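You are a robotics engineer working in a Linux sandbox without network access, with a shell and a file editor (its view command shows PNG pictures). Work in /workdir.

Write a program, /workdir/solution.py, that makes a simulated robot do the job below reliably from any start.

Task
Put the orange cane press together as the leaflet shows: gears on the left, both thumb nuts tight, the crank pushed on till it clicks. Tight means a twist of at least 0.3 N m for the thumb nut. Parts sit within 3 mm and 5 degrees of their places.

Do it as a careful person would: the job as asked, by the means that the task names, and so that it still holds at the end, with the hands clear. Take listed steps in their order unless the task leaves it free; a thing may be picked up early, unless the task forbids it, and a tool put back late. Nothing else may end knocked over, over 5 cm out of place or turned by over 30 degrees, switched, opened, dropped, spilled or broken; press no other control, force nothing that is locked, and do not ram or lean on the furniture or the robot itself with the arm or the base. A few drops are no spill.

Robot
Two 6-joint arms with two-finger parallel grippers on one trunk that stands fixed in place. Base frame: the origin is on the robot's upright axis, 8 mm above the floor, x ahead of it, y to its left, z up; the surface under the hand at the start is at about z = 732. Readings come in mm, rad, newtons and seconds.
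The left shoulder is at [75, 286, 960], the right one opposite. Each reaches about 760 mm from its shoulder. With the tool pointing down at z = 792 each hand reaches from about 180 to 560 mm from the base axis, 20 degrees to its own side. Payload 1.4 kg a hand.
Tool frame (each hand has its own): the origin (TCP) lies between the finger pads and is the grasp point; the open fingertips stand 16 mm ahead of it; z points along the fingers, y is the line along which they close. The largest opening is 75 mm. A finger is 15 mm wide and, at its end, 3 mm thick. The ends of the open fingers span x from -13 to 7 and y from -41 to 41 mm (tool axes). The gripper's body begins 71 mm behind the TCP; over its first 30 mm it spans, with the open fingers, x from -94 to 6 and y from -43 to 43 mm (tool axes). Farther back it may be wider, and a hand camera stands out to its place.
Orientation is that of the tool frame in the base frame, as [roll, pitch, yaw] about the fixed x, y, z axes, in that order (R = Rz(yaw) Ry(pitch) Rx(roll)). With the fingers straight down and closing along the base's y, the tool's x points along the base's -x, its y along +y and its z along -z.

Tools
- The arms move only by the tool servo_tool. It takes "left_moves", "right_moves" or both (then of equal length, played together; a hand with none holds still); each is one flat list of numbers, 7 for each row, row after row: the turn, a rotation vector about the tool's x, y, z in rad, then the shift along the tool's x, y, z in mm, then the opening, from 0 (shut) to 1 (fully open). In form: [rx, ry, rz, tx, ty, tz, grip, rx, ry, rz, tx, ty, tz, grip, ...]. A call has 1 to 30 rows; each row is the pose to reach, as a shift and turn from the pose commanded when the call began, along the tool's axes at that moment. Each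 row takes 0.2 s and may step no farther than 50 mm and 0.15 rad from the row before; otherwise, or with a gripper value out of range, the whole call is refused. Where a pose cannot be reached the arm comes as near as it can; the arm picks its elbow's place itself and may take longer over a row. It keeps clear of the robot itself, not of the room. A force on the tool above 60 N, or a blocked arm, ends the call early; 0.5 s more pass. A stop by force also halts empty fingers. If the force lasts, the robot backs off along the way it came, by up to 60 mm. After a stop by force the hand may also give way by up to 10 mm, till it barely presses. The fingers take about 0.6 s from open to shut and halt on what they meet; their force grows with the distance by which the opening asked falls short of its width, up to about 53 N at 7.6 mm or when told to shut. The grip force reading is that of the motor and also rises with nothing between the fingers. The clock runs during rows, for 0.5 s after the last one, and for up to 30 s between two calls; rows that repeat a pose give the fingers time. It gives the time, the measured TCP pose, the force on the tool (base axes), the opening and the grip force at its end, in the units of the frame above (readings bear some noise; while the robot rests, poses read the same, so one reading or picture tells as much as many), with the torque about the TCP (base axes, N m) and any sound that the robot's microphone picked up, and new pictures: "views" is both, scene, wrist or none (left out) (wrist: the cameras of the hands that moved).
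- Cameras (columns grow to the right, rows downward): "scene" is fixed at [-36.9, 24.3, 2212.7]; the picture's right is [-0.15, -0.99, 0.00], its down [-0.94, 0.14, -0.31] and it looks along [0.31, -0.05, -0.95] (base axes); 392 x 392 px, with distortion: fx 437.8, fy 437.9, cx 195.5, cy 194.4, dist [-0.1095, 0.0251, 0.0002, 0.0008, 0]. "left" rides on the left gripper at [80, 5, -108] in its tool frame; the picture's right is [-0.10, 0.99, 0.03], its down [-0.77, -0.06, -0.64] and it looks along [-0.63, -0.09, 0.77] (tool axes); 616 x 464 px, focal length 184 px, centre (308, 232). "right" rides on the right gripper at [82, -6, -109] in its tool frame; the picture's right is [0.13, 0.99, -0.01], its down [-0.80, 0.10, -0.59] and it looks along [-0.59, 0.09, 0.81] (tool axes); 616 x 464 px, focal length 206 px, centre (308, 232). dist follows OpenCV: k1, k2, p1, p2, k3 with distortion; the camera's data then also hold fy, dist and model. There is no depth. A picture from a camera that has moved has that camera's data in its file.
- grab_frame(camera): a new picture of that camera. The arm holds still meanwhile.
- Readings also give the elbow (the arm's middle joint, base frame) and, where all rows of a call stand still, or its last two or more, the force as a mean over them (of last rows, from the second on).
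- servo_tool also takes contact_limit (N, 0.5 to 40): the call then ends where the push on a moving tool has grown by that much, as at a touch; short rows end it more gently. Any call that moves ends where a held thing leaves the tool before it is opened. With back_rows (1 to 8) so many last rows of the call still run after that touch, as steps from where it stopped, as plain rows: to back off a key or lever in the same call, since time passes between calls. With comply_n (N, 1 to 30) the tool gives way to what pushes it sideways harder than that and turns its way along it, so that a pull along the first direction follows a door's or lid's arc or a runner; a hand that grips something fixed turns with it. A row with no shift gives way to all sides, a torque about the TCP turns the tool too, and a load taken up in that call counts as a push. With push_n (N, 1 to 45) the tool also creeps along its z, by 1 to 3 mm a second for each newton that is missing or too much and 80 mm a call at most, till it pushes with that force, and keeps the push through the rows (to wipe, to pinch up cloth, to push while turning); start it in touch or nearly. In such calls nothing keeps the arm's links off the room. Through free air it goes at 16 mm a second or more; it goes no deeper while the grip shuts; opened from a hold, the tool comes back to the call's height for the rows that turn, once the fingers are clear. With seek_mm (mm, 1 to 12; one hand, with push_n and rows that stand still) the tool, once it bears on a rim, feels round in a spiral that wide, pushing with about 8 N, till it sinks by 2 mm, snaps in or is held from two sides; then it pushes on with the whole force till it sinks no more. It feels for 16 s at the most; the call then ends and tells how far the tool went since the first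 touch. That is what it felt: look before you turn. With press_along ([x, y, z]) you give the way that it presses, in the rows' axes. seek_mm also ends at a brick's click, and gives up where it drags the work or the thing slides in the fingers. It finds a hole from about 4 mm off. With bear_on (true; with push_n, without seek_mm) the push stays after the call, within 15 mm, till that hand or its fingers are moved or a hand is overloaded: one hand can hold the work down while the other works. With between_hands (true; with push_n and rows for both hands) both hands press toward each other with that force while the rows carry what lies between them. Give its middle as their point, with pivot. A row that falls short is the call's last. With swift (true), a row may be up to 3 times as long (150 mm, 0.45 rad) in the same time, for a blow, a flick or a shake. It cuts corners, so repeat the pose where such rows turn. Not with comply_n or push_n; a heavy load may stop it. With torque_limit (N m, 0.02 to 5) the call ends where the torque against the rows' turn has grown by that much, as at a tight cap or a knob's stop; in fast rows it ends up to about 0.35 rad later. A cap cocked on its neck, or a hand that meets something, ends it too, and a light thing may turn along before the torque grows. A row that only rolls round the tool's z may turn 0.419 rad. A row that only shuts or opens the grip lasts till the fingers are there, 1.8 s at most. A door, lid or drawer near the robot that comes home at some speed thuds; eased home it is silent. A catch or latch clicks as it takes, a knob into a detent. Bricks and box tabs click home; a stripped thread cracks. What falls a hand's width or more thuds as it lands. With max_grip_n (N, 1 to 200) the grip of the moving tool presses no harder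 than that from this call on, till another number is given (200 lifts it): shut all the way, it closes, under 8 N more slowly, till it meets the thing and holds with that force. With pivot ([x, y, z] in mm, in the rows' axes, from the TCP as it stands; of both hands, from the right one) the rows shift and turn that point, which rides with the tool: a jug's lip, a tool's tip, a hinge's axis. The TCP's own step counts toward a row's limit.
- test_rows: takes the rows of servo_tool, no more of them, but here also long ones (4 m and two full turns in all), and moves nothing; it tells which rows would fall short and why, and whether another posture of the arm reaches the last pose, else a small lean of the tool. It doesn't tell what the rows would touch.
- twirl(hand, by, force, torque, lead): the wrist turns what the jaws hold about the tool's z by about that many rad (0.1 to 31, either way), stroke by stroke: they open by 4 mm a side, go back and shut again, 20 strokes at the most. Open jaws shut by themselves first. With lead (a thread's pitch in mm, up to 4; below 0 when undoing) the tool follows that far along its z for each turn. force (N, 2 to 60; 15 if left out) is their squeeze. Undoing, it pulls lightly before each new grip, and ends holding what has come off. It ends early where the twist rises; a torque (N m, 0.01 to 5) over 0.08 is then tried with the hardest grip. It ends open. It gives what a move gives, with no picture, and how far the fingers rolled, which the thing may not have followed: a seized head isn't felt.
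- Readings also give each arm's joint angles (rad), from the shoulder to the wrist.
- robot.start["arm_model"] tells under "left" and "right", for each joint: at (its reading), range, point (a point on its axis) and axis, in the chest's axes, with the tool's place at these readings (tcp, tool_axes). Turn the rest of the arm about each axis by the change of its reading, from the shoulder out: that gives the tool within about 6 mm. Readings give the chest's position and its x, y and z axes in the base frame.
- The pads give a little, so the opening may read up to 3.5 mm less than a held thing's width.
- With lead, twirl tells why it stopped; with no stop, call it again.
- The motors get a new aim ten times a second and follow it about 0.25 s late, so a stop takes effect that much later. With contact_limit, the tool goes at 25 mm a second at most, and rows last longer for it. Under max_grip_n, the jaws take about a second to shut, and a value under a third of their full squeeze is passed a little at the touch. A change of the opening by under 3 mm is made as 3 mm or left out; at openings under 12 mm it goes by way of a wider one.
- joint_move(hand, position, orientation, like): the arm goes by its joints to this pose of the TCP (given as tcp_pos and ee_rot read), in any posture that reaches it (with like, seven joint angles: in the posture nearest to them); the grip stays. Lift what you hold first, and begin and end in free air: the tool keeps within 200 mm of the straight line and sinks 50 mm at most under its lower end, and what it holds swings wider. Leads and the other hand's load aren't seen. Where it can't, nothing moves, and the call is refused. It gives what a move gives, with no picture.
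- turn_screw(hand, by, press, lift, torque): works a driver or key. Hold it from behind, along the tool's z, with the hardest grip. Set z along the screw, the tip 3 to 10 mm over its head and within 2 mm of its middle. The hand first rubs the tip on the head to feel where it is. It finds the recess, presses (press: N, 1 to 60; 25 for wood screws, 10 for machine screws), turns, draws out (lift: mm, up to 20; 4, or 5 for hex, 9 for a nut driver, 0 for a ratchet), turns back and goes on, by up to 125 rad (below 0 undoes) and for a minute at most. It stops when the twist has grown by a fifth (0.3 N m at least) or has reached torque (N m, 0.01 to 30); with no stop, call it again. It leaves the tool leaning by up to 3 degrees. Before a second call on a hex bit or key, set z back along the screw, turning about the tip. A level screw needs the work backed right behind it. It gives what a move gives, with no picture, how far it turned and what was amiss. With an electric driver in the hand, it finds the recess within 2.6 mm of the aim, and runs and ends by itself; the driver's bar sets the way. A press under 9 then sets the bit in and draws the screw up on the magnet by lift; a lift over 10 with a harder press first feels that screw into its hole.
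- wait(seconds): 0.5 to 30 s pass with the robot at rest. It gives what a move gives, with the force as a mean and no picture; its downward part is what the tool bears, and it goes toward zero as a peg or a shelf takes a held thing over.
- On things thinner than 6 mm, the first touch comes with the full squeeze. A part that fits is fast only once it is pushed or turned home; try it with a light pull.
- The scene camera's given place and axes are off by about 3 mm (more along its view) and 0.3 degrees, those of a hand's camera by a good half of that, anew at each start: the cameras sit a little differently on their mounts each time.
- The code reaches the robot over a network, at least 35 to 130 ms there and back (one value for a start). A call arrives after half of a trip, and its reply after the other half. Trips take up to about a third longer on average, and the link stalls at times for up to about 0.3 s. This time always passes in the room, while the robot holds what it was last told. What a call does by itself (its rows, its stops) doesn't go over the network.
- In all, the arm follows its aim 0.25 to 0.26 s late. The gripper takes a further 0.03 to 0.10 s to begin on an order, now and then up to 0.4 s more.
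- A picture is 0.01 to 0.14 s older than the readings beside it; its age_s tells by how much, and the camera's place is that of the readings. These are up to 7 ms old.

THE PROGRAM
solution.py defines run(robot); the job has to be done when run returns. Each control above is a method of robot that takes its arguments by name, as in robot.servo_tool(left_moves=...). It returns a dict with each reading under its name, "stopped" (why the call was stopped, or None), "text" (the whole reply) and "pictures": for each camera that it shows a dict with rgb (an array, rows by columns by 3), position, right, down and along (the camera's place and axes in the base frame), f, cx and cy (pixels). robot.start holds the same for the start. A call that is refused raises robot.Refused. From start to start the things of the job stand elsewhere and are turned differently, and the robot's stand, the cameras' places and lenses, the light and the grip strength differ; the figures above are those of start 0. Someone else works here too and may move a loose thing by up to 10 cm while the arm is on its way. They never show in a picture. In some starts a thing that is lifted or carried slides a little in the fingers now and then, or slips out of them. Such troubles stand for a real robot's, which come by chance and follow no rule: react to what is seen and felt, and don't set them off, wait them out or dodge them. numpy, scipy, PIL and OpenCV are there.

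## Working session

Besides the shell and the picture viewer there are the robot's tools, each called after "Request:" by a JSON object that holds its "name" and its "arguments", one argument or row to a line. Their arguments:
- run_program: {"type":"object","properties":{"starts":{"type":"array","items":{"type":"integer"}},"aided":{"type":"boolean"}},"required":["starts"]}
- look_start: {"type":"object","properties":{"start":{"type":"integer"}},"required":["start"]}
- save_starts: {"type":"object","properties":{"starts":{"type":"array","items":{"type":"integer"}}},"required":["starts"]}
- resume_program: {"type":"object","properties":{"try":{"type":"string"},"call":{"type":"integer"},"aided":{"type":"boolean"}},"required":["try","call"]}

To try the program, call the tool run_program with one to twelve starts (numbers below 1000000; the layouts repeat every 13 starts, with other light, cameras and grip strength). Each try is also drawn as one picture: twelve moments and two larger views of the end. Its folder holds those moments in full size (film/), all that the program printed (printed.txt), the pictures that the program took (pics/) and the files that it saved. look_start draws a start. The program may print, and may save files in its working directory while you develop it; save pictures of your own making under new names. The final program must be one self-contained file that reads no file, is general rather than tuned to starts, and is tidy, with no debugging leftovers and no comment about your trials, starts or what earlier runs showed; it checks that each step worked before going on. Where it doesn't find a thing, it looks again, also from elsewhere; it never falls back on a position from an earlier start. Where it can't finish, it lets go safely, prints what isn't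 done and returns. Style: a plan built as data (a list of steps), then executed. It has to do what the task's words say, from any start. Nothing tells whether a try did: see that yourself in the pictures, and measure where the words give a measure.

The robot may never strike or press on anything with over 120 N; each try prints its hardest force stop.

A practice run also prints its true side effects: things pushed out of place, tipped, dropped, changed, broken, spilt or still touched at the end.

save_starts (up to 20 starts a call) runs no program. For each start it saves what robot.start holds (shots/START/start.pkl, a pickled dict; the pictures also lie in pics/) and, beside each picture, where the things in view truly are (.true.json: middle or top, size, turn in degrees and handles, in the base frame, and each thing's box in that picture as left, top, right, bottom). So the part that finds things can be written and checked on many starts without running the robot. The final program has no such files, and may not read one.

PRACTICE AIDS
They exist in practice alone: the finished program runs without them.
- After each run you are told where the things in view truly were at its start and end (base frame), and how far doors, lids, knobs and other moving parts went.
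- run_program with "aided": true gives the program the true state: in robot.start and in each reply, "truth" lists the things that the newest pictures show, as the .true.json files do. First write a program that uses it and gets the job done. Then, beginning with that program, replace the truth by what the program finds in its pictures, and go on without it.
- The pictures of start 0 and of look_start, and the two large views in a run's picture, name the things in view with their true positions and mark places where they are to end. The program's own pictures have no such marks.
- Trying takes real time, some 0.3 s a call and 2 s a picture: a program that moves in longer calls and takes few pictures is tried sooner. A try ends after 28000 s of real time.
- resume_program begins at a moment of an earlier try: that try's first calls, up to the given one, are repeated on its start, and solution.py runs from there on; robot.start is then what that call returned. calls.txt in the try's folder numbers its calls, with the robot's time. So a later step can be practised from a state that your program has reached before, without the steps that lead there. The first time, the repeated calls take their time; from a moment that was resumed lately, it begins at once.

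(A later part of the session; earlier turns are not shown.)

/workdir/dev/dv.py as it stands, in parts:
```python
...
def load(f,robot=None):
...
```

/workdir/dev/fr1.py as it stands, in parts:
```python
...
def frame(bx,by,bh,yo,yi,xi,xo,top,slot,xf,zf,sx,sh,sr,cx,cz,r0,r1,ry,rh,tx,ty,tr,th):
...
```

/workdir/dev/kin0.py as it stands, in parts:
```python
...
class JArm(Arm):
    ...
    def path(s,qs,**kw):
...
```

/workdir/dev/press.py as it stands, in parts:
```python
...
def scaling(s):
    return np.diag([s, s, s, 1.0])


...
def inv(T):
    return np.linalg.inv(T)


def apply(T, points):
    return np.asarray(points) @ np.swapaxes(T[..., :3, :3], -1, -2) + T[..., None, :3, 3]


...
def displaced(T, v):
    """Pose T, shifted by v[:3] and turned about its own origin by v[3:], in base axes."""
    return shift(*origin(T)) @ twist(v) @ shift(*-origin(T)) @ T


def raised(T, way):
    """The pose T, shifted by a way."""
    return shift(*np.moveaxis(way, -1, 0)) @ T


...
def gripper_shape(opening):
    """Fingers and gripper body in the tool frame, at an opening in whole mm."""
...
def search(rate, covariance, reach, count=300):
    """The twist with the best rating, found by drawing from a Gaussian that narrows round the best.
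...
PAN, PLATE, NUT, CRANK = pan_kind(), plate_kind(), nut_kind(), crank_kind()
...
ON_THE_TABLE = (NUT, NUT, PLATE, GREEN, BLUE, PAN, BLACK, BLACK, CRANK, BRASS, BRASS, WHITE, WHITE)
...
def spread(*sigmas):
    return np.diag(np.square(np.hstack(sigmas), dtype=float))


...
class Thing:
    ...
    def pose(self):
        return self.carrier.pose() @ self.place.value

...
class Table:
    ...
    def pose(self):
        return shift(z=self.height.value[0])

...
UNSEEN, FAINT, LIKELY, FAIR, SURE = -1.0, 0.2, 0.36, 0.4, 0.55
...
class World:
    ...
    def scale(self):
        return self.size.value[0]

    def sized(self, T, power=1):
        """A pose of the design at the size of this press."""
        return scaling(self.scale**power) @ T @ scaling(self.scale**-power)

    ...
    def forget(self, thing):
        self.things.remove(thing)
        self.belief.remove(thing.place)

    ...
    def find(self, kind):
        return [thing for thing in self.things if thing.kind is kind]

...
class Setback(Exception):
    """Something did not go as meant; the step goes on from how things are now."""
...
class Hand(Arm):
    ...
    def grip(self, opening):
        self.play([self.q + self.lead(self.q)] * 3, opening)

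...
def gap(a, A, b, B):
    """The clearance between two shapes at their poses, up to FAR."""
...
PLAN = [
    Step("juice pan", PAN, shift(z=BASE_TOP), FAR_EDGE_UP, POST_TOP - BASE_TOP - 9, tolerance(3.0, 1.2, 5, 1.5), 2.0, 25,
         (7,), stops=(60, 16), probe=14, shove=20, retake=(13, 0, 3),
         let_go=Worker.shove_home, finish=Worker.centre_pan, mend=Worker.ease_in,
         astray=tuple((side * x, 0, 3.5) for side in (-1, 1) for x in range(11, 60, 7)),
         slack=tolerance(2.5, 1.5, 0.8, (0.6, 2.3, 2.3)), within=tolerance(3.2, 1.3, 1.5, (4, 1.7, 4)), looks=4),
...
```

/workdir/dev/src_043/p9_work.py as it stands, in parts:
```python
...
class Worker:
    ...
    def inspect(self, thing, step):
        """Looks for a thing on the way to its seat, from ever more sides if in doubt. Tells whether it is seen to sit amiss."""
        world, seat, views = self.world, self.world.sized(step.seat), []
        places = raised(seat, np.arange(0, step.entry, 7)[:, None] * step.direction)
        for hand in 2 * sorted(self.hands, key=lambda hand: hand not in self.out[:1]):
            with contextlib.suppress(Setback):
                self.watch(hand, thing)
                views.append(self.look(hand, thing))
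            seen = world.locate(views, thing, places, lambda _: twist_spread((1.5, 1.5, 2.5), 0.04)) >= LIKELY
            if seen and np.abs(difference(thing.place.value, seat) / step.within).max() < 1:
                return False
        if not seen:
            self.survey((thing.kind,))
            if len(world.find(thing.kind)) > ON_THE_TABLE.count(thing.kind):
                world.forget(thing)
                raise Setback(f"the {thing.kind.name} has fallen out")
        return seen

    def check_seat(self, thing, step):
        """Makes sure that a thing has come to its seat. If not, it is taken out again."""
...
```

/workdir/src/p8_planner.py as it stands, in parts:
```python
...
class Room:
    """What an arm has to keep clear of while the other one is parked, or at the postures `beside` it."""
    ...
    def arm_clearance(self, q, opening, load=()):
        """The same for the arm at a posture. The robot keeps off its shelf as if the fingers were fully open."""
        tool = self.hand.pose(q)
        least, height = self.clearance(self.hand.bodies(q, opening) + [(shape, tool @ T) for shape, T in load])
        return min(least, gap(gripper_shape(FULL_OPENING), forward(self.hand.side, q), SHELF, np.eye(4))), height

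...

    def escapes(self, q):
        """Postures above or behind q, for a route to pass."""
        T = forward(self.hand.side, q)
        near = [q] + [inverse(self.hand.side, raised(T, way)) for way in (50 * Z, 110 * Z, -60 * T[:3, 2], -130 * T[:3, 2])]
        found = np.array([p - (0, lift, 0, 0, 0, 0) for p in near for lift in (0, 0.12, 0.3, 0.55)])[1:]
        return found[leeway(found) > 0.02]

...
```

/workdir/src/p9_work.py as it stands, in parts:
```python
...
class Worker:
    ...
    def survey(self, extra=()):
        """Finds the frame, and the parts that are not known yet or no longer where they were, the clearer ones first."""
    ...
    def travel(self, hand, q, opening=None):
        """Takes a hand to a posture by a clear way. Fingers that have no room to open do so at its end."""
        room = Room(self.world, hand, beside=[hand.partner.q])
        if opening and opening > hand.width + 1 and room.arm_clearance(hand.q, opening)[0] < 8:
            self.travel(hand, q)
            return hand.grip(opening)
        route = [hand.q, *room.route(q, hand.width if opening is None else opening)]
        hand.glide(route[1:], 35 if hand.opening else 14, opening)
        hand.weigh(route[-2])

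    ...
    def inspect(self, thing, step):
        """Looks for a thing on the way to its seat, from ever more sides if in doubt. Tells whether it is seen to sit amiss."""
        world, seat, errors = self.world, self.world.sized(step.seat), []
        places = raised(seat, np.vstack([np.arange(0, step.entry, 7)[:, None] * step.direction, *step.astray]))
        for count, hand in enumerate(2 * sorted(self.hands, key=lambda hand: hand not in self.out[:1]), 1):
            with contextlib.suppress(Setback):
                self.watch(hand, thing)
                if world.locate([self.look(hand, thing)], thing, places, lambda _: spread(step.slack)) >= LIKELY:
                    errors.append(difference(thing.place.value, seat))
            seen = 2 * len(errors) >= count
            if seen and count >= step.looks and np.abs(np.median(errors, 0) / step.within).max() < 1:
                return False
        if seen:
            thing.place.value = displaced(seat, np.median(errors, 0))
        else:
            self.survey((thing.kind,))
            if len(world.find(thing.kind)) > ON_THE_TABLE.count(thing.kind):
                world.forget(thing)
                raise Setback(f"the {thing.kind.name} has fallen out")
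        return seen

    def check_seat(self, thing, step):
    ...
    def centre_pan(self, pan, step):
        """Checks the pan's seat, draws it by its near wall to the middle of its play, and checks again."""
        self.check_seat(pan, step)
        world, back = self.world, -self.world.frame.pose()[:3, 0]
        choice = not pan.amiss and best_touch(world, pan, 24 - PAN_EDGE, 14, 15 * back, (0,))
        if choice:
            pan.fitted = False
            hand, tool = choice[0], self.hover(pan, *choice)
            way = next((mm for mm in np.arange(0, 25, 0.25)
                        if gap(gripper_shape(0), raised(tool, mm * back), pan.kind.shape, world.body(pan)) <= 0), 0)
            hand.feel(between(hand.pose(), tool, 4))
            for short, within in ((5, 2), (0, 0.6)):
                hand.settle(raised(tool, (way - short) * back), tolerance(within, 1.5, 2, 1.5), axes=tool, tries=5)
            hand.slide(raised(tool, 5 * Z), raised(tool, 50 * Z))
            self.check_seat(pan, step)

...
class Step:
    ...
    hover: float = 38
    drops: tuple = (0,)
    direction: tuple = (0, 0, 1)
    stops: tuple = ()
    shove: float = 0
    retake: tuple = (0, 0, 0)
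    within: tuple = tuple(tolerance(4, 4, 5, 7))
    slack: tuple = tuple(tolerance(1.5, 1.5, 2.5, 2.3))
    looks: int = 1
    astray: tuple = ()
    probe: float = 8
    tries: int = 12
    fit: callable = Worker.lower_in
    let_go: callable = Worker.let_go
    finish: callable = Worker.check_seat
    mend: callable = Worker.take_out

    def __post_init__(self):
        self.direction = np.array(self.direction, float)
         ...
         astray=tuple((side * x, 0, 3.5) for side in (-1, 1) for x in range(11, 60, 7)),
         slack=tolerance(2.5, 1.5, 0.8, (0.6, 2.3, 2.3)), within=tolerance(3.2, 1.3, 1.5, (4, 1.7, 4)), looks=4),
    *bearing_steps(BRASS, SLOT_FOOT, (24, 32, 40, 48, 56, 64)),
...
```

```bash
cd /workdir && cat src/p5_filter.py | sed -n 95,210p; cat src/p3_vision.py | sed -n 95,227p
```

```text
    """

    def __init__(self, kind, carrier, place):
        self.kind, self.carrier, self.place = kind, carrier, place
        self.fitted = self.amiss = self.has_fallen = False
        self.refits, self.doubt = 0, 0.0
        self.home = self.grip = self.last_hold = None

    def pose(self):
        return self.carrier.pose() @ self.place.value

    def unknowns(self):
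        return self.carrier.unknowns() + [self.place]


class Table:
    def __init__(self, belief):
        self.height = belief.add([738.0], spread(10))

    def pose(self):
        return shift(z=self.height.value[0])

    def unknowns(self):
        return [self.height]


def camera_pose(picture):
    T = shift(*picture["position"])
    u, _, vt = np.linalg.svd(np.array([picture["right"], picture["down"], picture["along"]]).T)
    T[:3, :3] = u @ vt
    return T


def gravity_load(q):
    """The joints' loads by the arm's own weight, in proportion."""
    slope = q[..., 1] + q[..., 2] - math.pi / 2
    wrist = 1.25 * np.cos(slope + q[..., 3]) * (0.074 + 0.06 * np.sin(q[..., 4]))
    elbow = wrist + 0.55 * np.cos(slope) + 0.135 * np.sin(slope)
    return np.stack(np.broadcast_arrays(0, elbow + 1.05 * np.sin(q[..., 1]), elbow, wrist, 0, 0), -1)


class Arm:
    """Where an arm truly is, given its readings: the joints are off, sag, and the tool sits askew.

    What that leaves unexplained is `stray`; it holds near the pose of the last picture and fades with the way.
    """
    STRAY = twist_spread(1.0, 0.3 * DEG)

    def __init__(self, side, belief, reading, picture):
        self.side, self.belief, self.partner = side, belief, None
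        self.take(reading)
        self.offsets = belief.add(np.zeros(6), spread([0.025] * 6))
        self.sag = belief.add(np.zeros(6), spread(0, 0.015, 0.015, 0.03, 0, 0))
        self.skew = belief.add(np.eye(4), twist_spread(2, 0.035))
        self.lens = lens = inv(forward(side, self.q)) @ camera_pose(picture)
        self.bracket = belief.add(lens, twist_spread(1.3, 0.2 * DEG))
        self.stray, self.stray_q, self.old_strays = belief.add(np.zeros(6), self.STRAY), self.q, []
        stalk_end = apply(lens, box(5, 5, (-18, -8)))
        self.camera_shape = dark_shape(8, apply(lens, box(13, 13, (-24, 1))), np.vstack([stalk_end, box((-20, -15), 5, (-123, -112))]))

    def take(self, reading):
        T = shift(*reading[self.side + "_tcp_pos"])
        T[:3, :3] = Rotation.from_euler("xyz", reading[self.side + "_ee_rot"]).as_matrix()
        self.q = refined(self.side, np.delete(reading[self.side + "_joint angles"], 2), T)
        self.width = reading[self.side + "_gripper_width"]

    def likeness(self, q):
        return np.exp(-norm((q - self.stray_q) * (1, 1, 1, 0.5, 0.5, 0.3)) / 0.5)

    def true_joints(self, q):
        return q + self.offsets.value + self.sag.value * gravity_load(q)

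    def tool_error(self, q):
        return self.skew.value @ twist(self.likeness(q)[..., None] * self.stray.value)

    def pose(self, q=None):
        q = self.q if q is None else q
        return forward(self.side, self.true_joints(q)) @ self.tool_error(q)

    def joints(self, T, rounds=3):
        """The readings at which the tool truly has the pose T."""
        q = inverse(self.side, T)
        for _ in range(rounds):
            q = inverse(self.side, T @ inv(self.tool_error(q))) + q - self.true_joints(q)
        return q

    def unknowns(self):
        return [self.offsets, self.sag, self.skew, self.stray]

    def bodies(self, q, width):
        tool = self.pose(q)
        return [(gripper_shape(round(width)), tool), (self.camera_shape, tool),
                *zip(LINK_SHAPES, links(self.side, self.true_joints(q)))]

    def forget_views(self):
        while self.old_strays:
            self.belief.remove(self.old_strays.pop())

    def view(self, picture):
        """The view of a picture that this hand's camera has just taken."""
        self.q = refined(self.side, self.q, camera_pose(picture) @ inv(self.lens))
        self.old_strays.append(self.stray)
        q, width, q_other, width_other = self.q, self.width, self.partner.q, self.partner.width
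        likeness = min(self.likeness(q), 0.97)
        stray = self.belief.add(likeness * self.stray.value, (1 - likeness**2) * self.STRAY, self.stray, likeness)
        self.stray, self.stray_q = stray, q

        def tool():
            return forward(self.side, self.true_joints(q)) @ self.skew.value @ twist(stray.value)

        def blockers():
            others = [(*body, margin) for body, margin in zip(self.partner.bodies(q_other, width_other), (2, 8, 8, 8, 8))]
            return [(gripper_shape(round(width)), tool(), 1.5), (SHELF, np.eye(4), 5)] + others

        return View(picture, lambda: tool() @ self.bracket.value, self.unknowns() + [self.bracket], blockers)
            power = norm(tensor) + 1e-6
            thinned = tensor * ((power / cv2.dilate(power, np.ones((3, 3))))**2 / (power + self.faint**2))[..., None]
            self.edge_maps[blur] = cv2.GaussianBlur(thinned, (0, 0), blur) * math.hypot(1.1, 1.5 * blur)
        return self.edge_maps[blur]

    def edge_pixels(self, C, edges):
        """Places, unit normals and lengths in the picture of edge pieces with the pose C in the camera."""
        uv = self.project(apply(C, edges[:, 0]))
        along = self.project(apply(C, edges[:, 0] + 0.1 * edges[:, 1])) - uv
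        return uv, unit(along[:, ::-1] * (-1, 1)), 10 * norm(along)

    def nearest_edges(self, uv, normals, reach):
        """Distance to the likeliest edge along each normal, and how clear that edge is (0 to 1)."""
        steps = np.arange(-reach - 1, reach + 1.01, 0.5)
        across = (uv[:, None] + steps[:, None] * normals[:, None]) * 2 + 0.5
        profile = np.mean([sample(self.fine, across + normals[:, None, ::-1] * (k, -k)) for k in np.linspace(-4.8, 4.8, 5)], 0)
        parallel = np.maximum((unit(sample(self.tensor, across[:, 1:-1])) * doubled(normals)[:, None]).sum(2), 0)
        strength = norm(profile[:, 2:] - profile[:, :-2]) / math.sqrt(3)
        before, at, after, steps = strength[:, :-2], strength[:, 1:-1], strength[:, 2:], steps[2:-2]
        clear = ((at >= before) & (at > after)) * parallel[:, 1:-1]**2 * at**2 / (at**2 + (0.6 + self.grain)**2)
        best = np.arange(len(uv)), (clear * at**0.3 * np.exp(-(steps / reach)**2)).argmax(1)
        before, at, after, clear = before[best], at[best], after[best], clear[best]
        return steps[best[1]] + 0.25 * (clear > 0) * (before - after) / np.minimum(before - 2 * at + after, -1e-6), clear


def doubled(normals):
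    return np.stack([normals[..., 0]**2 - normals[..., 1]**2, 2 * normals[..., 0] * normals[..., 1]], -1)


def in_sight(eye, points, bodies):
    """Which points no body hides from the eye. Bodies are (shape, pose, margin)."""
    free = np.ones(len(points), bool)
    rays, lengths = unit(points - eye), norm(points - eye)
    for shape, T, margin in bodies:
        middle = apply(T, [shape.centre])[0] - eye
        passing = norm(middle - np.clip(rays @ middle, 0, lengths)[:, None] * rays)
        i = np.flatnonzero(free & (passing < 1.1 * shape.radius + 2 * margin))
        if len(i):
            local = apply(inv(T), np.vstack([eye, points[i]]))
            free[i] = ~shape.hides(local[0], local[1:], margin)
    return free


class Outline:
    """What a view should show of a shape near one pose. It rates poses near that one."""

    def __init__(self, view, shape, C, bodies=(), most=150, open_pixels=None):
        self.view, self.open_pixels = view, open_pixels
        eye = origin(inv(C))
        edges, (points, squarely, colours) = shape.edges_seen(eye, most), shape.faces_seen(eye, 80)
        _, normals, lengths = view.edge_pixels(C, edges)
        shown, tinted = (in_sight(np.zeros(3), apply(C, p), bodies) & (apply(C, p)[:, 2] > 20) for p in (edges[:, 0], points))
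        lengths = np.minimum(lengths, 3 * np.median(lengths)) * edges[:, 4, 2] if len(edges) else lengths
        self.edges, self.normals = edges[shown], doubled(normals[shown])
        self.length = lengths.sum() + 1e-9
        self.edge_weights = lengths[shown] / self.length
        self.points, self.colours = points[tinted], colours[tinted]
        self.point_weights = squarely[tinted] / (squarely.sum() + 1e-9)
        self.pixels_per_mm = view.focal[0] / max(30, apply(C, [shape.centre])[0, 2])

    def usable(self, uv):
        return self.view.contains(uv) * (1 if self.open_pixels is None else sample(self.open_pixels, uv))

    def share(self, C):
        """The part of the outline that is in sight."""
        if len(self.edges) < 8:
            return 0.0
        return float(self.usable(self.view.project(apply(C[None], self.edges[:, 0])))[0] @ self.edge_weights)

    def rate(self, poses, blur):
        """Evidence for each pose in the camera: about 1 if all fits, below 0 if little does."""
        if len(self.edges) < 8:
            return np.zeros(len(poses))
        uv = self.view.project(apply(poses, self.edges[:, 0]))
        match = np.clip((sample(self.view.edge_map(blur), uv) * self.normals).sum(2), 0, 1)
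        return ((1.6 * match - 0.2) * self.usable(uv)) @ self.edge_weights + 0.5 * self.rate_colours(poses, 0.3)

    def rate_colours(self, poses, par):
        rating = np.zeros(len(poses))
        for name in np.unique(self.colours):
            uv = self.view.project(apply(poses, self.points[self.colours == name]))
            rating += ((self.view.colour(name, uv) - par) * self.usable(uv)) @ self.point_weights[self.colours == name]
        return rating

    def hits(self, C):
        """The pixels along the outline, and how well each lies on an edge."""
        uv, normals, _ = self.view.edge_pixels(C, self.edges)
        offsets, clear = self.view.nearest_edges(uv, normals, 1.5)
        slack = self.edges[:, 4, 1] * self.pixels_per_mm
        return uv, clear * np.exp(-offsets**2 / (1.6 + 2 * slack**2)) * self.usable(uv[None])[0]

    def verdict(self, C, shaded=False):
        """The part of the outline that lies right on edges, less a share for wrong colours, which tell less in shade."""
        fault = (0.15 if shaded else 0.3) * min(self.rate_colours(C[None], 0)[0], 0)
        return (self.hits(C)[1] @ self.edge_weights + fault) / (self.share(C) + 0.03)


def blur_for(pixels):
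    return 4 if pixels > 9 else 2 if pixels > 3 else 1


def search(rate, covariance, reach, count=300):
    """The twist with the best rating, found by drawing from a Gaussian that narrows round the best.

    `rate` takes twists and their scatter in mm; `reach` turns rad into mm.
    """
    root = np.linalg.cholesky(covariance + 1e-12 * np.eye(6))
    scatter = norm(norm(root) * np.repeat([1, reach / 2], 3))
    draws = np.vstack([np.zeros(6), 1.3 * RANDOM.normal(size=(2 * count, 6))])
    for width in (0.5, 0.3, 0.17, 0.1, 0.05):
        merit = rate(draws @ root.T, 2 * width * scatter) - 0.004 * norm(draws)**2
        best = draws[np.argsort(-merit)[:max(2, int(count * width / 8))]]
        draws = np.vstack([best, best[RANDOM.integers(len(best), size=count)] + width * RANDOM.normal(size=(count, 6))])
    return root @ best[0]


def fit_edges(view, edges, C, start, prior, reaches=(3, 3, 2, 2, 1.5, 1.5)):
    """Refines a twist and a change of scale on the edges; gives them with their covariance."""
    def posed(v):
        return C @ twist(v[:6]) @ scaling(1 + v[6])

    v, stiffness = start, inv(prior)
    for reach in reaches:
        uv, normals, lengths = view.edge_pixels(posed(v), edges)
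        offsets, clear = view.nearest_edges(uv, normals, reach)
        moved = view.project(apply(np.array([posed(v + 1e-5 * e) for e in np.eye(7)]), edges[:, 0]))
        slope = ((moved - uv) * normals).sum(2) / 1e-5
        slack = edges[:, 4, 1] * view.focal[0] / apply(posed(v), edges[:, 0])[:, 2]
        weights = clear * view.contains(uv) * np.minimum(lengths, 6) / 8 / ((0.15 * reach + 0.2)**2 + slack**2)
        weights /= 1 + offsets**2 / ((0.3 * reach)**2 + slack**2)
        covariance = inv(stiffness + slope * weights @ slope.T)
        v = v + covariance @ (slope @ (weights * offsets) - stiffness @ v)
    return v, covariance
```

```bash
cd /workdir && for v in 044 046 052 056 061 063 070; do echo == $v; awk '/def shove_home/{f=1} f&&/^$/{exit} f' dev/src_$v/p9_work.py | tail -n +3| cut -c1-170; done; echo; awk '/def ease_in/{f=1} f&&/^$/{exit} f' dev/src_056/p9_work.py;  grep -n "def tool_pose" -A8 src/p1_geometry.py
```

```text
== 044
        frame = self.world.frame.pose()
        hand.settle(pose, tolerance(1.2, 0.5, 1.2, (0.6, 2, 0.5)), thing.place.value, frame)
        start = hand.pose()
        hand.release(12)
        tips = np.sort(apply(inv(frame) @ start, box(3, hand.width / 2, [2 * PAD]))[:, 0])
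        goal = raised(start, frame[:3, :3] @ (0.4 + 1.2 * thing.refits - PAN_EDGE * self.world.scale - tips[1], 0, 3))
        for short in (9, 3, 0):
            hand.settle(raised(goal, -short * frame[:3, 0]), tolerance(0.6 + short / 4, 0.8, 2, 1.5), axes=frame, tries=4)
        hand.glide(hand.line(goal, raised(goal, 3 * Z - 6 * frame[:3, 0])), 12, hand.width + 12)
== 046
        frame = self.world.frame.pose()
        hand.settle(pose, tolerance(1.2, 0.5, 1.2, (0.6, 2, 0.5)), thing.place.value, frame)
        start = hand.pose()
        hand.release(12)
        tips = np.sort(apply(inv(frame) @ start, box(3, hand.width / 2, [2 * PAD]))[:, 0])
        goal = raised(start, frame[:3, :3] @ (-thing.overshoot - PAN_EDGE * self.world.scale - tips[1], 0, 3))
        for short in (9, 3, 0):
            hand.settle(raised(goal, -short * frame[:3, 0]), tolerance(0.6 + short / 4, 0.8, 2, 1.5), axes=frame, tries=4)
        hand.glide(hand.line(goal, raised(goal, 3 * Z - 6 * frame[:3, 0])), 12, hand.width + 12)
== 052
        frame = self.world.frame.pose()
        hand.settle(pose, tolerance(1.2, 0.5, 1.2, (0.6, 2, 0.5)), thing.place.value, frame)
        start = hand.pose()
        hand.release(12)
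        tips = np.sort(apply(inv(frame) @ start, box(3, hand.width / 2, [2 * PAD]))[:, 0])
        goal = raised(start, frame[:3, :3] @ (-thing.overshoot - PAN_EDGE * self.world.scale - tips[1], 0, 3))
        for short in (9, 3, 0):
            hand.settle(raised(goal, -short * frame[:3, 0]), tolerance(0.6 + short / 4, 0.8, 2, 1.5), axes=frame, tries=4)
        hand.glide(hand.line(goal, raised(goal, 3 * Z - 6 * frame[:3, 0])), 12, hand.width + 12)
== 056
        frame = self.world.frame.pose()
        hand.settle(pose, tolerance(1.2, 0.5, 1.2, (0.6, 2, 0.5)), thing.place.value, frame)
        start = hand.pose()
        hand.release(18)
        tips = np.sort(apply(inv(frame) @ start, box(3, hand.width / 2, [2 * PAD]))[:, 0])
        goal = raised(start, frame[:3, :3] @ (-PAN_EDGE * self.world.scale - tips[1], 0, 3))
        for beyond, within in ((-9, 3), (-2, 1.2), (4, 1.5)):
            hand.settle(raised(goal, beyond * frame[:3, 0]), tolerance(within, 0.8, 2, 1.5), axes=frame, tries=4)
        hand.glide(hand.line(goal, raised(goal, 3 * Z - 6 * frame[:3, 0])), 12, hand.width + 6)
== 061
        frame = self.world.frame.pose()
        hand.settle(pose, tolerance(1.2, 0.5, 1.2, (0.6, 2, 0.5)), thing.place.value, frame)
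        start = hand.pose()
        hand.release(18)
        tips = np.sort(apply(inv(frame) @ start, box(3, hand.width / 2, [2 * PAD]))[:, 0])
        goal = raised(start, frame[:3, :3] @ (-PAN_EDGE * self.world.scale - tips[1], 0, 3))
        for beyond, within in ((-9, 3), (-2, 1.2), (4, 1.5)):
            hand.settle(raised(goal, beyond * frame[:3, 0]), tolerance(within, 0.8, 2, 1.5), axes=frame, tries=4)
        hand.glide(hand.line(goal, raised(goal, 3 * Z - 6 * frame[:3, 0])), 12, hand.width + 6)
== 063
        frame = self.world.frame.pose()
        hand.settle(pose, tolerance(1.2, 0.5, 1.2, (0.6, 2, 0.5)), thing.place.value, frame)
        start = hand.pose()
        hand.release(18)
        tips = np.sort(apply(inv(frame) @ start, box(3, hand.width / 2, [2 * PAD]))[:, 0])
        goal = raised(start, frame[:3, :3] @ (-PAN_EDGE * self.world.scale - tips[1], 0, 3))
        for beyond, within in ((-9, 3), (-2, 1.2), (4, 1.5)):
            hand.settle(raised(goal, beyond * frame[:3, 0]), tolerance(within, 0.8, 2, 1.5), axes=frame, tries=4)
        hand.glide(hand.line(goal, raised(goal, 3 * Z - 6 * frame[:3, 0])), 12, hand.width + 6)
== 070
        frame = self.world.frame.pose()
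        hand.settle(pose, tolerance(1.2, 0.5, 1.2, (0.6, 2, 0.5)), thing.place.value, frame)
        start = hand.pose()
        hand.release(18)
        tips = np.sort(apply(inv(frame) @ start, box(3, hand.width / 2, [2 * PAD]))[:, 0])
        goal = raised(start, frame[:3, :3] @ (-PAN_EDGE * self.world.scale - tips[1], 0, 3))
        for beyond, within in ((-9, 3), (-2, 1.2), (4, 1.5)):
            hand.settle(raised(goal, beyond * frame[:3, 0]), tolerance(within, 0.8, 2, 1.5), axes=frame, tries=4)
        hand.glide(hand.line(goal, raised(goal, 3 * Z - 6 * frame[:3, 0])), 12, hand.width + 6)

    def ease_in(self, pan, step):
        """Nudges a pan that rests on a stop, so that it drops between the stops. If it is amiss otherwise, it is taken out."""
        world = self.world
        x, _, z, _, pitch, _ = difference(pan.place.value, world.sized(step.seat))
        way = (math.copysign(17, pitch - x * DEG / 2) - x) * world.frame.pose()[:3, 0]
        on_stop = z < 9 and (abs(x) > step.within[0] or z > step.within[2] or abs(pitch) > step.within[4])
        choice = on_stop and best_hook(world, pan, way)
        if not choice:
            return self.take_out(pan, step)
        hand, hook = choice[0], inv(pan.pose()) @ choice[1]
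        self.go(hand, raised(pan.pose() @ hook, 40 * Z), 0)
        self.look(hand)
        hand.settle(raised(pan.pose() @ hook, 40 * Z), tolerance(1.5, 1.5, 4, 2), tries=4)
        hand.rake(pan.pose() @ hook, way, 1.5)
        return True
179:def tool_pose(point, azimuth, tilt, roll=0.0):
180-    """The tool at a point, leaning from straight down by tilt towards the azimuth."""
181-    return shift(*point) @ turn("z", azimuth) @ turn("y", -tilt) @ POINTING_DOWN @ turn("z", roll)
```

```bash
cd /workdir && python3 - <<'E'
import glob,re,numpy as np
np.set_printoptions(precision=1,suppress=True,linewidth=200)
for f in sorted(glob.glob('runs/0[5-7]*/log.txt')):
    if int(f[5:8])<55: continue
    L=[l for l in open(f).read().split('\n') if 'locate' not in l and 'grip 75' not in l and 'REFRAME' not in l]
    for i,l in enumerate(L):
        if l.startswith('[') and 'juice pan' in l and i>4 and all('settle' in x for x in L[i-3:i]):
            m=re.search(r'settle \S+ \[([^\]]*)\] F\[([^\]]*)\]',L[i-1]); v=np.array(m.group(1).split(),float); F=np.array(m.group(2).split(),float)
            E=[];R=[]
            for x in L[i+1:i+5]:
                m=re.search(r'tried (\S+) .*moved \[([^\]]*)\]',x)
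                if m: R.append(float(m.group(1))); E.append(np.array(m.group(2).split(),float))
            nxt=' | '.join(x.strip()[:40] for x in L[i+1+len(E):i+2+len(E)])
            if E: print(f[5:-8],v[:3],F,'pan',np.median(E,0)[[0,1,2,4]],np.round(100*np.array(R)).astype(int),nxt)
E
```

```text
055_start158 [-3.3 -0.9 -0.6] [-2.  0.  1.] pan [ 1.6  0.  -0.4  0.1] [66 75 61 78] [76-94] check_seat off [ 4.7 -0.1 -2.7  
055_start158 [-3.7 -1.2 -1.4] [-1.  0.  0.] pan [-2.4 -0.2 -4.8  0.6] [63 75 66 80] [166-167] settle 1.0 [-0.8  1.4 -1.9  0.
055_start158 [-3.1 -0.1 -2.2] [-1.  0. -0.] pan [ 1.3  0.4 -0.6  0.2] [60 74 64 73] [246-264] check_seat off [ 1.1  0.4 -0.7
055_start158 [-3.1 -0.1 -0.9] [-1. -0.  0.] pan [-1.   1.  -1.4  0.2] [70 71 58 78] [349-350] settle 0.5 [-0.2 -0.  -1.9  0.
055_start158 [-3.5 -0.2 -2.5] [ 0.  1. -0.] pan [-2.2  1.2 -3.8  0.9] [63 80 71 78] [442-443] settle 0.6 [-0.9  0.7  0.1 -0.
055_start158 [-3.6 -1.3 -2.1] [-2.  2.  2.] pan [-1.2 -0.2 -3.3  0.6] [79 77 72 72] [489-506] check_seat off [ 6.5  0.2 -2.6
055_start167 [-1.3  0.  -0.6] [-0.  0.  1.] pan [ 0.7 -0.1 -0.8  1. ] [75 74 78 71] [74-89] check_seat off [ 0.3  0.6 -0.6  
055_start167 [-2.   0.1 -0.6] [ 0. -0.  0.] pan [-0.2  1.1 -1.1  1.1] [74 72 76 73] [137-150] check_seat off [-1.8  2.8  2.8
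055_start167 [-1.   0.1 -0.7] [ 1. -2. -0.] pan [ 0.4 -1.6 -0.1  0.1] [69 76 76 65] [218-219] settle 0.3 [-0.4 -0.  -0.6 -0.
055_start167 [-1.4 -0.8 -0.9] [ 0. -2.  1.] pan [ 0.9 -0.3 -0.4  0.5] [67 71 77 69] [259-275] check_seat off [ 0.5 -0.1  0.2
055_start167 [-1.6 -0.5 -0.8] [ 1. -2. -1.] pan [ 0.7 -1.6  0.2  0.5] [70 73 71 71] [341-342] settle 0.8 [ 0.7 -1.2  1.1 -0.
055_start167 [-1.6 -0.1 -0.6] [-0. -1.  0.] pan [-0.  -0.2 -0.3  0.1] [68 74 70 75] [383-399] check_seat off [ 4.7 -0.  -3.5
055_start209 [-11.3  -0.4  -0.4] [-12.  -8.  13.] pan [-2.9  1.3  0.1  3. ] [70 74 74 73] [100-101] settle 0.3 [-0.1 -0.   1.   0.
055_start209 [-3.7  1.4 -1.1] [-2. -0. -0.] pan [ 1.4  2.3 -0.1  1.1] [72 73 68 64] [189-189] settle 0.7 [-1.   0.2  0.4  0.
055_start209 [-4.2  0.8 -1.6] [-1.  0.  1.] pan [-3.8  0.5 -6.7  0.2] [73 73 78 73] [249-250] settle 0.5 [ 0.7 -0.6 -1.8  0.
055_start222 [-5.4  1.1 -2. ] [-2.  0.  1.] pan [-1.8  1.3 -3.7  1.2] [59 67 71 65] [96-96] settle 0.8 [0.1 0.1 3.1 0.3 0.2 
055_start222 [-4.6  1.8 -2.2] [-1. -0.  2.] pan [-1.3  1.7 -5.2  0.2] [71 72 63 68] [178-181] settle 0.2 [-0.3 -0.1 -0.5  0.
055_start222 [-1.   0.4 -0.6] [ 1.  0. -1.] pan [ 1.8 -0.2  4.2 -0.6] [65 78 60 65] [282-282] settle 0.5 [ 0.1  0.7 -1.5 -0.
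055_start222 [-3.5  0.8 -1.3] [-2. -0.  0.] pan [-1.5  0.9 -3.6  0.2] [71 67 71 69] [374-374] settle 0.6 [-0.9  0.5  1.4  0.
055_start222 [-3.6  0.5 -2.1] [-1. -1. -1.] pan [0.8 0.5 0.1 0.8] [68 66 64 77] [420-434] check_seat off [ 1.8  0.5  0.3
055_start251 [-1.4 -0.3 -0.4] [-0.  0.  1.] pan [-0.3 -0.8 -0.8  2. ] [79 60 55 65] [127-128] settle 0.3 [-0.2 -0.2 -1.4  0.
055_start251 [-1.5 -0.1 -0.7] [-0.  0.  0.] pan [ 2.1 -1.  -0.3 -0.1] [80 63 80 64] [186-201] check_seat off [ 2.   1.2  1.1
055_start251 [-0.7 -0.1 -0. ] [-0. -1.  0.] pan [ 0.3 -0.4 -0.3  0.5] [81 63 70 65] [241-258] check_seat off [-0.5  0.4  0.2
055_start251 [-0.7 -0.2 -0.5] [-1. -0. -0.] pan [ 1.3 -0.5  0.4  1.7] [80 67 61 69] [303-320] check_seat off [-4.7  0.5  5.6
055_start253 [-4.5  1.2 -2. ] [-1. -1. -1.] pan [ 1.2 -0.4  0.2 -0.9] [78 74 71 74] [88-101] check_seat off [ 1.4 -0.3  0.3 
055_start253 [-3.8  0.5 -1.1] [-1. -0.  0.] pan [ 1.6 -1.2 -0.1 -0.3] [77 70 68 71] [152-165] check_seat off [ 1.5 -1.5 -0.4
055_start253 [-15.2  -1.   -5.8] [-5. -3.  3.] pan [-2.1  0.4 -1.3  2.1] [76 68 73 34] [244-244] settle 0.6 [-0.4 -0.9 -1.1 -0.
055_start253 [-3.1  1.  -1.4] [ 0. -0.  0.] pan [ 1.6 -1.4 -0.2 -0.1] [79 74 67 71] [331-332] settle 0.6 [ 0.8 -0.9  0.5  0.
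055_start253 [-3.4  0.  -1.2] [-1. -0. -0.] pan [ 1.2  1.  -0.1  0.3] [75 76 70 69] [371-386] check_seat off [ 1.6  0.4 -0.1
060_start300 [-12.3  -0.3  -1.5] [-11.  -6.  11.] pan [-2.5  2.   0.3  3.8] [66 72 69 72] PANCHECK True [-2.5  2.   0.4  0.2  3.8 
060_start300 [-4.5  0.3 -1.6] [-2.  0.  3.] pan [-0.1  1.8  0.2  0.3] [77 62 64 73] PANCHECK True [-0.1  1.7  0.1 -0.3  0.3 
060_start300 [-3.6  0.1 -1.8] [-1.  1.  0.] pan [ 0.6 -0.1 -0.2  2.1] [63 74 64 75] PANCHECK True [ 0.6 -0.1 -0.   0.   2.1 
060_start301 [-3.3 -0.3 -1.4] [-2.  1.  2.] pan [ 1.8 -0.2 -0.1  0.4] [78 68 75 66] PANCHECK False [ 0.3 -0.4 -0.  -0.   1.5
060_start302 [-4.1 -2.2 -1.8] [-2.  0. -0.] pan [ 0.8  0.5 -0.2  1.2] [59 65 69 70] PANCHECK False [ 0.5 -0.5  0.4 -0.2  1.5
060_start304 [-0.7 -0.8 -0.3] [-1.  0.  0.] pan [ 1.5  2.1 -0.1  1. ] [65 69 64 71] PANCHECK True [ 1.5  2.1 -0.1  0.1  1.  
060_start304 [-1.7 -0.2 -0.7] [ 0. -1. -0.] pan [ 1.5 -1.1 -0.3  0.9] [69 69 70 71] PANCHECK False [ 2.5 -0.5 -0.3  0.3  0.5
060_start305 [-2.8  0.4 -0.9] [-0. -1. -0.] pan [ 0.3 -0.6  0.   1. ] [66 60 66 63] PANCHECK False [ 0.3 -0.8  0.2  0.2  1.6
062_start308 [-9.7  1.6 -2.4] [-7.  3.  4.] pan [-1.9 -2.2  0.7  3.3] [75 72 62 74] [108-109] settle 0.8 [ 0.8 -1.2 -0.4  0.
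062_start311 [-10.7  -3.3  -2.6] [-8.  2. 10.] pan [-2.2 -1.   0.9  3. ] [69 65 67 65] [108-108] settle 0.4 [-0.3 -0.7 -0.3  0.
062_start324 [-2.6 -1.2 -1.1] [-1.  1.  0.] pan [ 0.3  0.  -0.5  0.9] [57 74 69 71] [71-89] check_seat off [ 0.2  0.6 -0.3 -
062_start337 [-2.5 -0.5 -1.7] [-2.  0. -1.] pan [0.5 0.2 0.2 1.2] [67 72 76 69] [77-93] check_seat off [ 0.9  0.1 -0.3 -
071_start514 [-8.3 -2.7 -0.5] [-8.  2.  9.] pan [-4.1 -3.7  0.8  2.9] [74 63 76 55] [97-101] settle 0.8 [ 0.   1.2 -0.4 -1. 
071_start514 [-2.5 -1.6 -0.8] [-2.  0.  0.] pan [ 1.4 -1.1  0.2  1.9] [71 60 72 64] [181-181] settle 0.3 [ 0.1  0.   1.1 -0.
071_start514 [-2.8 -0.7 -1.1] [ 1.  1. -0.] pan [ 1.5 -1.1  0.1  0.5] [68 70 72 62] [245-260] check_seat off [-1.2  0.6  0.1
075_start524 [-3.4  2.3 -1.3] [-2. -1.  2.] pan [ 1.4 -0.9  0.1  0.2] [78 78 78 81] [93-107] check_seat off [ 1.3 -0.3  0.1 
075_start527 [-2.1 -1.2 -0.6] [-3.  0.  0.] pan [ 1.8 -0.2  0.2  0.9] [69 69 71 58] [84-99] check_seat off [ 0.1 -0.2  0.1  
075_start530 [-3.2  0.5 -1.9] [-1. -1.  2.] pan [-0.1  1.   0.4  1.2] [70 63 57 61] [147-160] check_seat off [0.1 0.7 0.5 0.
075_start531 [-1.3  0.8 -0.8] [0. 0. 0.] pan [ 2.2 -0.2 -0.2  0.3] [75 68 72 69] [77-95] check_seat off [ 3.6 -0.2 -0.3  
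075_start533 [-3.3 -0.9 -0.5] [-1. -0. -1.] pan [ 0.  -1.1  0.1  1.9] [60 69 78 65] [91-92] settle 0.4 [ 0.2  0.3 -0.7  0.2 
```

```bash
cd /workdir && python3 - <<'E'
import glob,re,collections
n=collections.Counter()
for f in sorted(glob.glob('runs/0[4-7]*/log.txt')):
    L=open(f).read().split('\n'); step=''
    for i,l in enumerate(L):
        if l.startswith('['): step=l.split(' t=')[0].split('] ')[-1]
        if 'check_seat' in l:
            n[step]+=1
            if 'survey' in L[i-1]: print(f[5:-8],step,l[:130],[x.split()[-1] for x in L[i-10:i] if 'locate' in x])
print(n)
E
cat runs/07[23]*/printed.txt | sed 's/^[^:]*: //' | cut -c1-90 | sort | uniq -c | sort -rn
```

```text
075_start514 juice pan   [157-195] check_seat off [0. 0. 0. 0. 0. 0.] truth [398.0, -167.0, 787.0] 176.0 40 ['0.35', '0.25', '0.40', '0.11']
Counter({'juice pan': 85, 'left brass bearing': 39, 'right brass bearing': 38, 'green gear roller': 37, 'left white bearing': 37, 'right white bearing': 37, 'left black bearing': 37, 'right black bearing': 37, 'blue gear roller': 36, 'top plate': 36})
     12 The press is put together.
      8 the juice pan did not sit right
      6 the white bearing did not find its way in
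      3 there is no place to put the brass bearing
      3 the nut did not go down tight
      3 the brass bearing did not go in
      2 the thumb nut did not find its way in
      2 the green gear roller did not go in
      2 the fingers missed the brass bearing
      2 the brass bearing is not where it was
      1 the white bearing is not where it was
      1 the right arm stopped short: stopped in row 7 (right hand): the held thing left the tool; 
      1 the right arm stopped short: stopped in row 23 (right hand): the held thing left the tool;
      1 the right arm stopped short: stopped in row 17 (right hand): the held thing left the tool;
      1 the right arm stopped short: stopped in row 12 (right hand): the force on the tool passed 
      1 the left arm stopped short: stopped in row 9 (left hand): the held thing left the tool; th
      1 the green gear roller is gone
      1 the fingers missed the white bearing
      1 the blue gear roller did not go in
      1 the black bearing is not where it was
      1 black bearing
```

```bash
cd /workdir && cat > dev/cb.py <<'E'
import sys; sys.path.insert(0,'/workdir/dev')
from dv import *
import re
for d in sys.argv[1:]:
    L,A=pickle.load(open(d+'/L.pkl','rb')); T=open(d+'/log.txt').read().split('\n')
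    w=load(max(glob.glob(d+'/s*.pkl'),key=lambda f:int(re.findall(r's(\d+).pkl',f)[0])))[0]; W=w.world; F=W.frame.pose()
    for i,l in enumerate(T):
        if 'hover' in l and 'settle' in T[i+2]:
            a=int(re.findall(r'-(\d+)\]',l)[0]); j=i+2
            while 'settle' in T[j+1]: j+=1
            b=int(re.findall(r'-(\d+)\]',T[j])[0]); print(d,l,W.scale.round(3))
            for n,side,aim,q,f,m,wd,dr in A:
                if a<n<=b+1:
                    h=[h for h in w.hands if h.side==side][0]; tool=h.pose(q); body=F@W.sized(PLAN[0].seat)@scaling(W.scale)
                    way=next((mm for mm in np.arange(-8,30,.1) if gap(gripper_shape(0),raised(tool,-mm*F[:3,0]),PAN.shape,body)<=0),99)
                    print('  ',n,apply(inv(F)@tool,[16*Z])[0].round(1),f'to wall {way:.1f}',f)
E
python3 dev/cb.py runs/075_start5{24,27,30,31,33}
```

```text
runs/075_start524   [107-111] hover !! left tilt 4 0.931
   112 [-31.9   2.1  23.6] to wall 12.1 [ 0.  -0.2  1.8]
   113 [-41.8   2.1  21.9] to wall 2.2 [ 0.3  0.4 -0.8]
   114 [-38.3  -0.8  25.9] to wall 6.0 [0.9 0.2 0.4]
   115 [-42.7   1.2  25.9] to wall 1.8 [ 0.3 -0.5 -0.2]
   116 [-43.    0.8  25.5] to wall 1.4 [ 0.6 -0.3  0.5]
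   117 [-44.1   0.   25. ] to wall 0.2 [-0.2  0.2  0.9]
   118 [-29.9   1.3  74. ] to wall 99.0 [-0.7  0.5 -1.8]
runs/075_start527   [99-102] hover !! right tilt 12 0.925
   103 [-31.8  -1.5  21.4] to wall 9.7 [0.4 0.1 1.3]
   104 [-38.8  -0.7  19.7] to wall 2.5 [ 0.3 -0.3  0. ]
   105 [-37.6   0.1  23.4] to wall 4.5 [-0.3  1.2 -0.3]
   106 [-40.5   1.3  23.3] to wall 1.7 [ 0.2  1.1 -0.7]
   107 [-40.5   1.2  23.3] to wall 1.7 [ 1.1  0.  -0.7]
   108 [-40.5   1.1  23.3] to wall 1.7 [ 0.4 -0.8 -1. ]
   109 [-40.4   1.   23.3] to wall 1.8 [ 0.8 -0.1  0.4]
   110 [-40.9   1.5  23.3] to wall 1.4 [ 0.6 -0.4  0.5]
   111 [-28.7   0.   74.1] to wall 99.0 [ 1.1  0.5 -0.9]
runs/075_start530   [160-165] hover !! right tilt 20 0.938
   166 [-32.9  -2.3  21.1] to wall 7.0 [-0.9  0.1  1.7]
   167 [-36.7  -1.4  21.3] to wall 3.5 [ 1.3 -1.3 -1.3]
   168 [-39.9  -1.1  22.5] to wall 0.9 [ 1.1 -1.1  0.5]
   169 [-40.2  -1.2  22.4] to wall 0.7 [ 0.1 -0.3 -0.2]
   170 [-40.2  -1.1  22.4] to wall 0.7 [0.1 0.1 0.5]
   171 [-40.1  -1.5  22.4] to wall 0.7 [ 2.1  0.3 -0.4]
   172 [-40.2  -1.2  22.4] to wall 0.6 [0.7 0.4 0.2]
   173 [-32.   -0.3  72.1] to wall 99.0 [-0.4  0.2 -1.8]
runs/075_start531   [95-98] hover !! right tilt 20 1.01
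   99 [-34.4  -2.3  24.2] to wall 9.6 [0.1 0.  0.9]
   100 [-38.6  -2.7  24.3] to wall 5.6 [ 1.3  0.6 -0.3]
   101 [-39.7   0.   25.1] to wall 4.7 [ 1.  -0.2 -0.4]
   102 [-43.4   0.2  24.4] to wall 0.9 [ 0.4  0.9 -0.7]
   103 [-43.4  -0.3  24.4] to wall 1.0 [ 0.2  1.3 -0.5]
   104 [-43.4  -0.4  24.5] to wall 1.0 [ 1.1  1.7 -0.9]
   105 [-43.6  -0.1  24.5] to wall 0.8 [1.5 1.9 0.2]
   106 [-43.6  -0.1  24.5] to wall 0.8 [ 1.9  0.6 -0.2]
   107 [-30.9  -1.3  75. ] to wall 99.0 [ 0.5  1.  -0.6]
runs/075_start533   [113-118] hover !! right tilt 12 0.963
   119 [-34.   -1.4  22.5] to wall 9.5 [0.3 0.6 1.5]
   120 [-41.1  -1.9  20.5] to wall 2.0 [ 0.4  0.5 -1.1]
   121 [-40.6   0.2  23.3] to wall 3.3 [ 0.7 -0.1 -0.6]
   122 [-42.4  -0.2  23.4] to wall 1.5 [1.5 0.5 0.3]
   123 [-42.5  -0.2  23.3] to wall 1.4 [0.7 0.2 1.2]
   124 [-42.4  -0.3  23.4] to wall 1.6 [ 1.   0.8 -0.7]
   125 [-42.3  -0.4  23.5] to wall 1.6 [ 1.8  0.2 -0.3]
   126 [-42.3  -0.4  23.4] to wall 1.6 [1.8 0.8 0.1]
   127 [-33.9  -2.   72.9] to wall 99.0 [-0.2  0.1 -0.8]
```

```bash
cd /workdir && python3 - <<'E'
import re
def sub(f,a,b):
    s=open(f).read(); assert s.count(a)==1,(a,s.count(a)); open(f,'w').write(s.replace(a,b))
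W='src/p9_work.py'; P='src/p8_planner.py'
sub(W,'''        """Takes a hand to a posture by a clear way. Fingers that have no room to open do so at its end."""
        room = Room(self.world, hand, beside=[hand.partner.q])
        if opening and opening > hand.width + 1 and room.arm_clearance(hand.q, opening)[0] < 8:
            self.travel(hand, q)
            return hand.grip(opening)
''','''        """Takes a hand to a posture by a clear way. Fingers that have no room to open or shut first go where they have."""
        room = Room(self.world, hand, beside=[hand.partner.q])
        if opening is not None and abs(opening - hand.width) > 1 and not room.frees_fingers(hand.q, opening):
            self.travel(hand, next((p for p in (q, *room.escapes(hand.q)) if room.frees_fingers(p, opening)), q))
            hand.grip(opening)
''')
sub(P,'''    def escapes(self, q):
''','''    def frees_fingers(self, q, opening):
        """Whether the fingers meet nothing as they go to an opening at a posture."""
        return all(self.arm_clearance(q, width)[0] >= 8 for width in np.linspace(opening, self.hand.width, 4))

    def escapes(self, q):
''')
sub(W,'''lambda _: spread(step.slack)) >= LIKELY:''','''lambda _: spread(step.slack)) >= step.least:''')
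sub(W,'''        if seen:
            thing.place.value = displaced(seat, np.median(errors, 0))
        else:
            self.survey((thing.kind,))
            if len(world.find(thing.kind)) > ON_THE_TABLE.count(thing.kind):
                world.forget(thing)
                raise Setback(f"the {thing.kind.name} has fallen out")
        return seen
''','''        if not seen:
            self.survey((thing.kind,))
            if len(world.find(thing.kind)) > ON_THE_TABLE.count(thing.kind):
                world.forget(thing)
            raise Setback(f"the {thing.kind.name} is not seen in the frame")
        thing.place.value = displaced(seat, np.median(errors, 0))
        return True
''')
sub(W,'''    looks: int = 1
''','''    looks: int = 1
    least: float = LIKELY
''')
sub(W,'''(4, 1.7, 4)), looks=4),''','''(4, 1.7, 4)), looks=4, least=0.48),''')
sub(W,'''((5, 2), (0, 0.6))''','''((9, 2), (6, 1), (3.6, 0.6))''')
E
python3 dev/build.py && cat > dev/ff.py <<'E'
import sys; sys.path.insert(0,'/workdir/dev')
from dv import *
for f in ['runs/075_start514/s28.pkl','runs/075_start514/s69.pkl','runs/075_start531/s28.pkl']+sorted(glob.glob('runs/074_start530/s*.pkl'))[:2]:
    w=load(f)[0]
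    for h in w.hands:
        r=Room(w.world,h,beside=[h.partner.q]); t=time.time()
        print(f,h.side,h.width,[round(float(r.arm_clearance(h.q,o)[0]),1) for o in (0,25,50,75)],r.frees_fingers(h.q,0),round(time.time()-t,2))
L,A=pickle.load(open('runs/075_start514/L.pkl','rb')); w=load('runs/075_start514/s69.pkl')[0]
for n,side,aim,q,f,m,wd,dr in A:
    if 69<n<86:
        h=[h for h in w.hands if h.side==side][0]; h.q=q; h.width=wd; r=Room(w.world,h)
        print(n,side,wd,[round(float(r.arm_clearance(q,o)[0]),1) for o in (0,25,50,75)],[r.frees_fingers(p,0) for p in r.escapes(q)[:5]])
E
python3 dev/ff.py
```

```text
runs/075_start514/s28.pkl left 75.1 [25.0, 25.0, 25.0, 25.0] True 0.04
runs/075_start514/s28.pkl right 75.1 [25.0, 25.0, 25.0, 25.0] True 0.01
runs/075_start514/s69.pkl left 75.1 [13.1, 13.1, 14.7, 23.7] True 0.06
runs/075_start514/s69.pkl right 74.9 [25.0, 25.0, 25.0, 25.0] True 0.01Traceback (most recent call last):
  File "/workdir/dev/ff.py", line 4, in <module>
    w=load(f)[0]
      ~~~~^^^
  File "/workdir/dev/dv.py", line 35, in load
    u=pickle.Unpickler(open(f,'rb')); K={k.name:k for k in vars(press).values() if isinstance(k,Kind)}; K['robot']=robot
                       ~~~~^^^^^^^^
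FileNotFoundError: [Errno 2] No such file or directory: 'runs/075_start531/s28.pkl'
```

```bash
cd /workdir && sed -i "s#,'runs/075_start531/s28.pkl'##" dev/ff.py && python3 dev/ff.py; cat dev/cfg.py; cat dev/panoff.py | head -40
```

```text
runs/075_start514/s28.pkl left 75.1 [25.0, 25.0, 25.0, 25.0] True 0.04
runs/075_start514/s28.pkl right 75.1 [25.0, 25.0, 25.0, 25.0] True 0.01
runs/075_start514/s69.pkl left 75.1 [13.1, 13.1, 14.7, 23.7] True 0.06
runs/075_start514/s69.pkl right 74.9 [25.0, 25.0, 25.0, 25.0] True 0.01
runs/074_start530/s31.pkl left 75.1 [25.0, 25.0, 25.0, 25.0] True 0.01
runs/074_start530/s31.pkl right 75.1 [25.0, 25.0, 25.0, 25.0] True 0.01
runs/074_start530/s50.pkl left 75.1 [25.0, 25.0, 25.0, 25.0] True 0.01
runs/074_start530/s50.pkl right 0.0 [25.0, 25.0, 25.0, 25.0] True 0.01
70 left 75.1 [25.0, 25.0, 25.0, 23.3] [True, True, True, True, True]
73 left 75.1 [25.0, 25.0, 25.0, 25.0] [True, True, True]
74 right 74.9 [25.0, 25.0, 25.0, 25.0] [True, True, True, True, True]
76 right 74.9 [25.0, 25.0, 25.0, 25.0] [True, True, True]
78 left 75.1 [25.0, 25.0, 25.0, 25.0] [True, True, True, True, True]
81 left 75.1 [25.0, 25.0, 25.0, 25.0] [True, True, True]
82 right 74.9 [-7.2, -1.1, 11.2, 23.7] [False, True, True, True, True]
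84 right 19.6 [-5.7, -5.0, 7.5, 19.5] [False, True, True, False, True]
STEPS=[0]
"pan offset in every picture of an unaided try: panoff.py run x y yaw plate_z table_z"
import os; os.environ['OPENBLAS_NUM_THREADS']='1'
from dv import *
cv2.setNumThreads(1)
def series(run,x,y,yaw,plate,pan_z,first=0,last=99999,show=True):
    s=(plate-pan_z)/(POST_TOP+15-BASE_TOP-12.75); tz=pan_z-s*(BASE_TOP+12.75)
    fs=sorted([f for f in glob.glob(f'/workdir/runs/{run}/pics/*.png') if 'scene' not in f],key=lambda f:int(os.path.basename(f).split('_')[0]))
    B=Filter(); W=World(B,[],loadpic(glob.glob(f'/workdir/runs/{run}/pics/*scene.png')[0])); B.reset(W.table.height,np.array([tz]),spread(.01)); B.reset(W.size,np.array([s]),spread(.006))
    W.frame=Thing(FRAME,W.table,B.add(shift(x,y)@turn('z',yaw*DEG),twist_spread(.01,1e-4))); W.things=[W.frame]
    pan=Thing(PAN,W.frame,B.add(np.eye(4),twist_spread(1,.1))); err={'left':np.eye(4),'right':np.eye(4)}; st=PLAN[0]; out=[]
    for f in fs:
        n,side=os.path.basename(f)[:-4].split('_'); n=int(n)
        if not first<=n<=last: continue
        p=loadpic(f); T=camera_pose(p); c=apply(inv(T)@W.frame.pose(),[(0,0,30)])[0]
        if c[2]<50 or norm(c)>420 or abs(c[0])/c[2]>1.3 or not -1.1<c[1]/c[2]<.3: continue
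        cam=B.add(T@err[side],twist_spread(5,.03)); v=View(p,lambda:cam.value,[cam],lambda:[]); W.things=[W.frame]; W.coloured(v); best=(-9,None)
        for k in range(4):
            B.reset(cam,T@(err[side] if k%2==0 else np.eye(4)),twist_spread(5,.025+.008*k)); s0=B.state(); r=W.observe(v,W.frame,0)
            if r>best[0]: best=(r,cam.value)
            B.restore(s0)
            if r>.5: break
        if best[0]>.3:
            B.reset(cam,best[1],twist_spread(1.5,.008)); r=W.observe(v,W.frame,0); err[side]=inv(T)@cam.value
            W.things.append(pan); seat=W.sized(st.seat); rp=W.locate([v],pan,[seat],lambda _:spread(st.slack)); d=difference(pan.place.value,seat)*np.repeat([1,1/DEG],3)
            e=origin(inv(W.frame.pose())@cam.value); out.append((n,side,r,rp,d,e))
            if show: print(n,side,f'{r:.2f} {rp:.2f}',d.round(1),e.round(),f'{W.scale:.3f}',flush=True)
        B.remove(cam)
    return out
if __name__=='__main__':
    series(sys.argv[1],*map(float,sys.argv[2:]))
```

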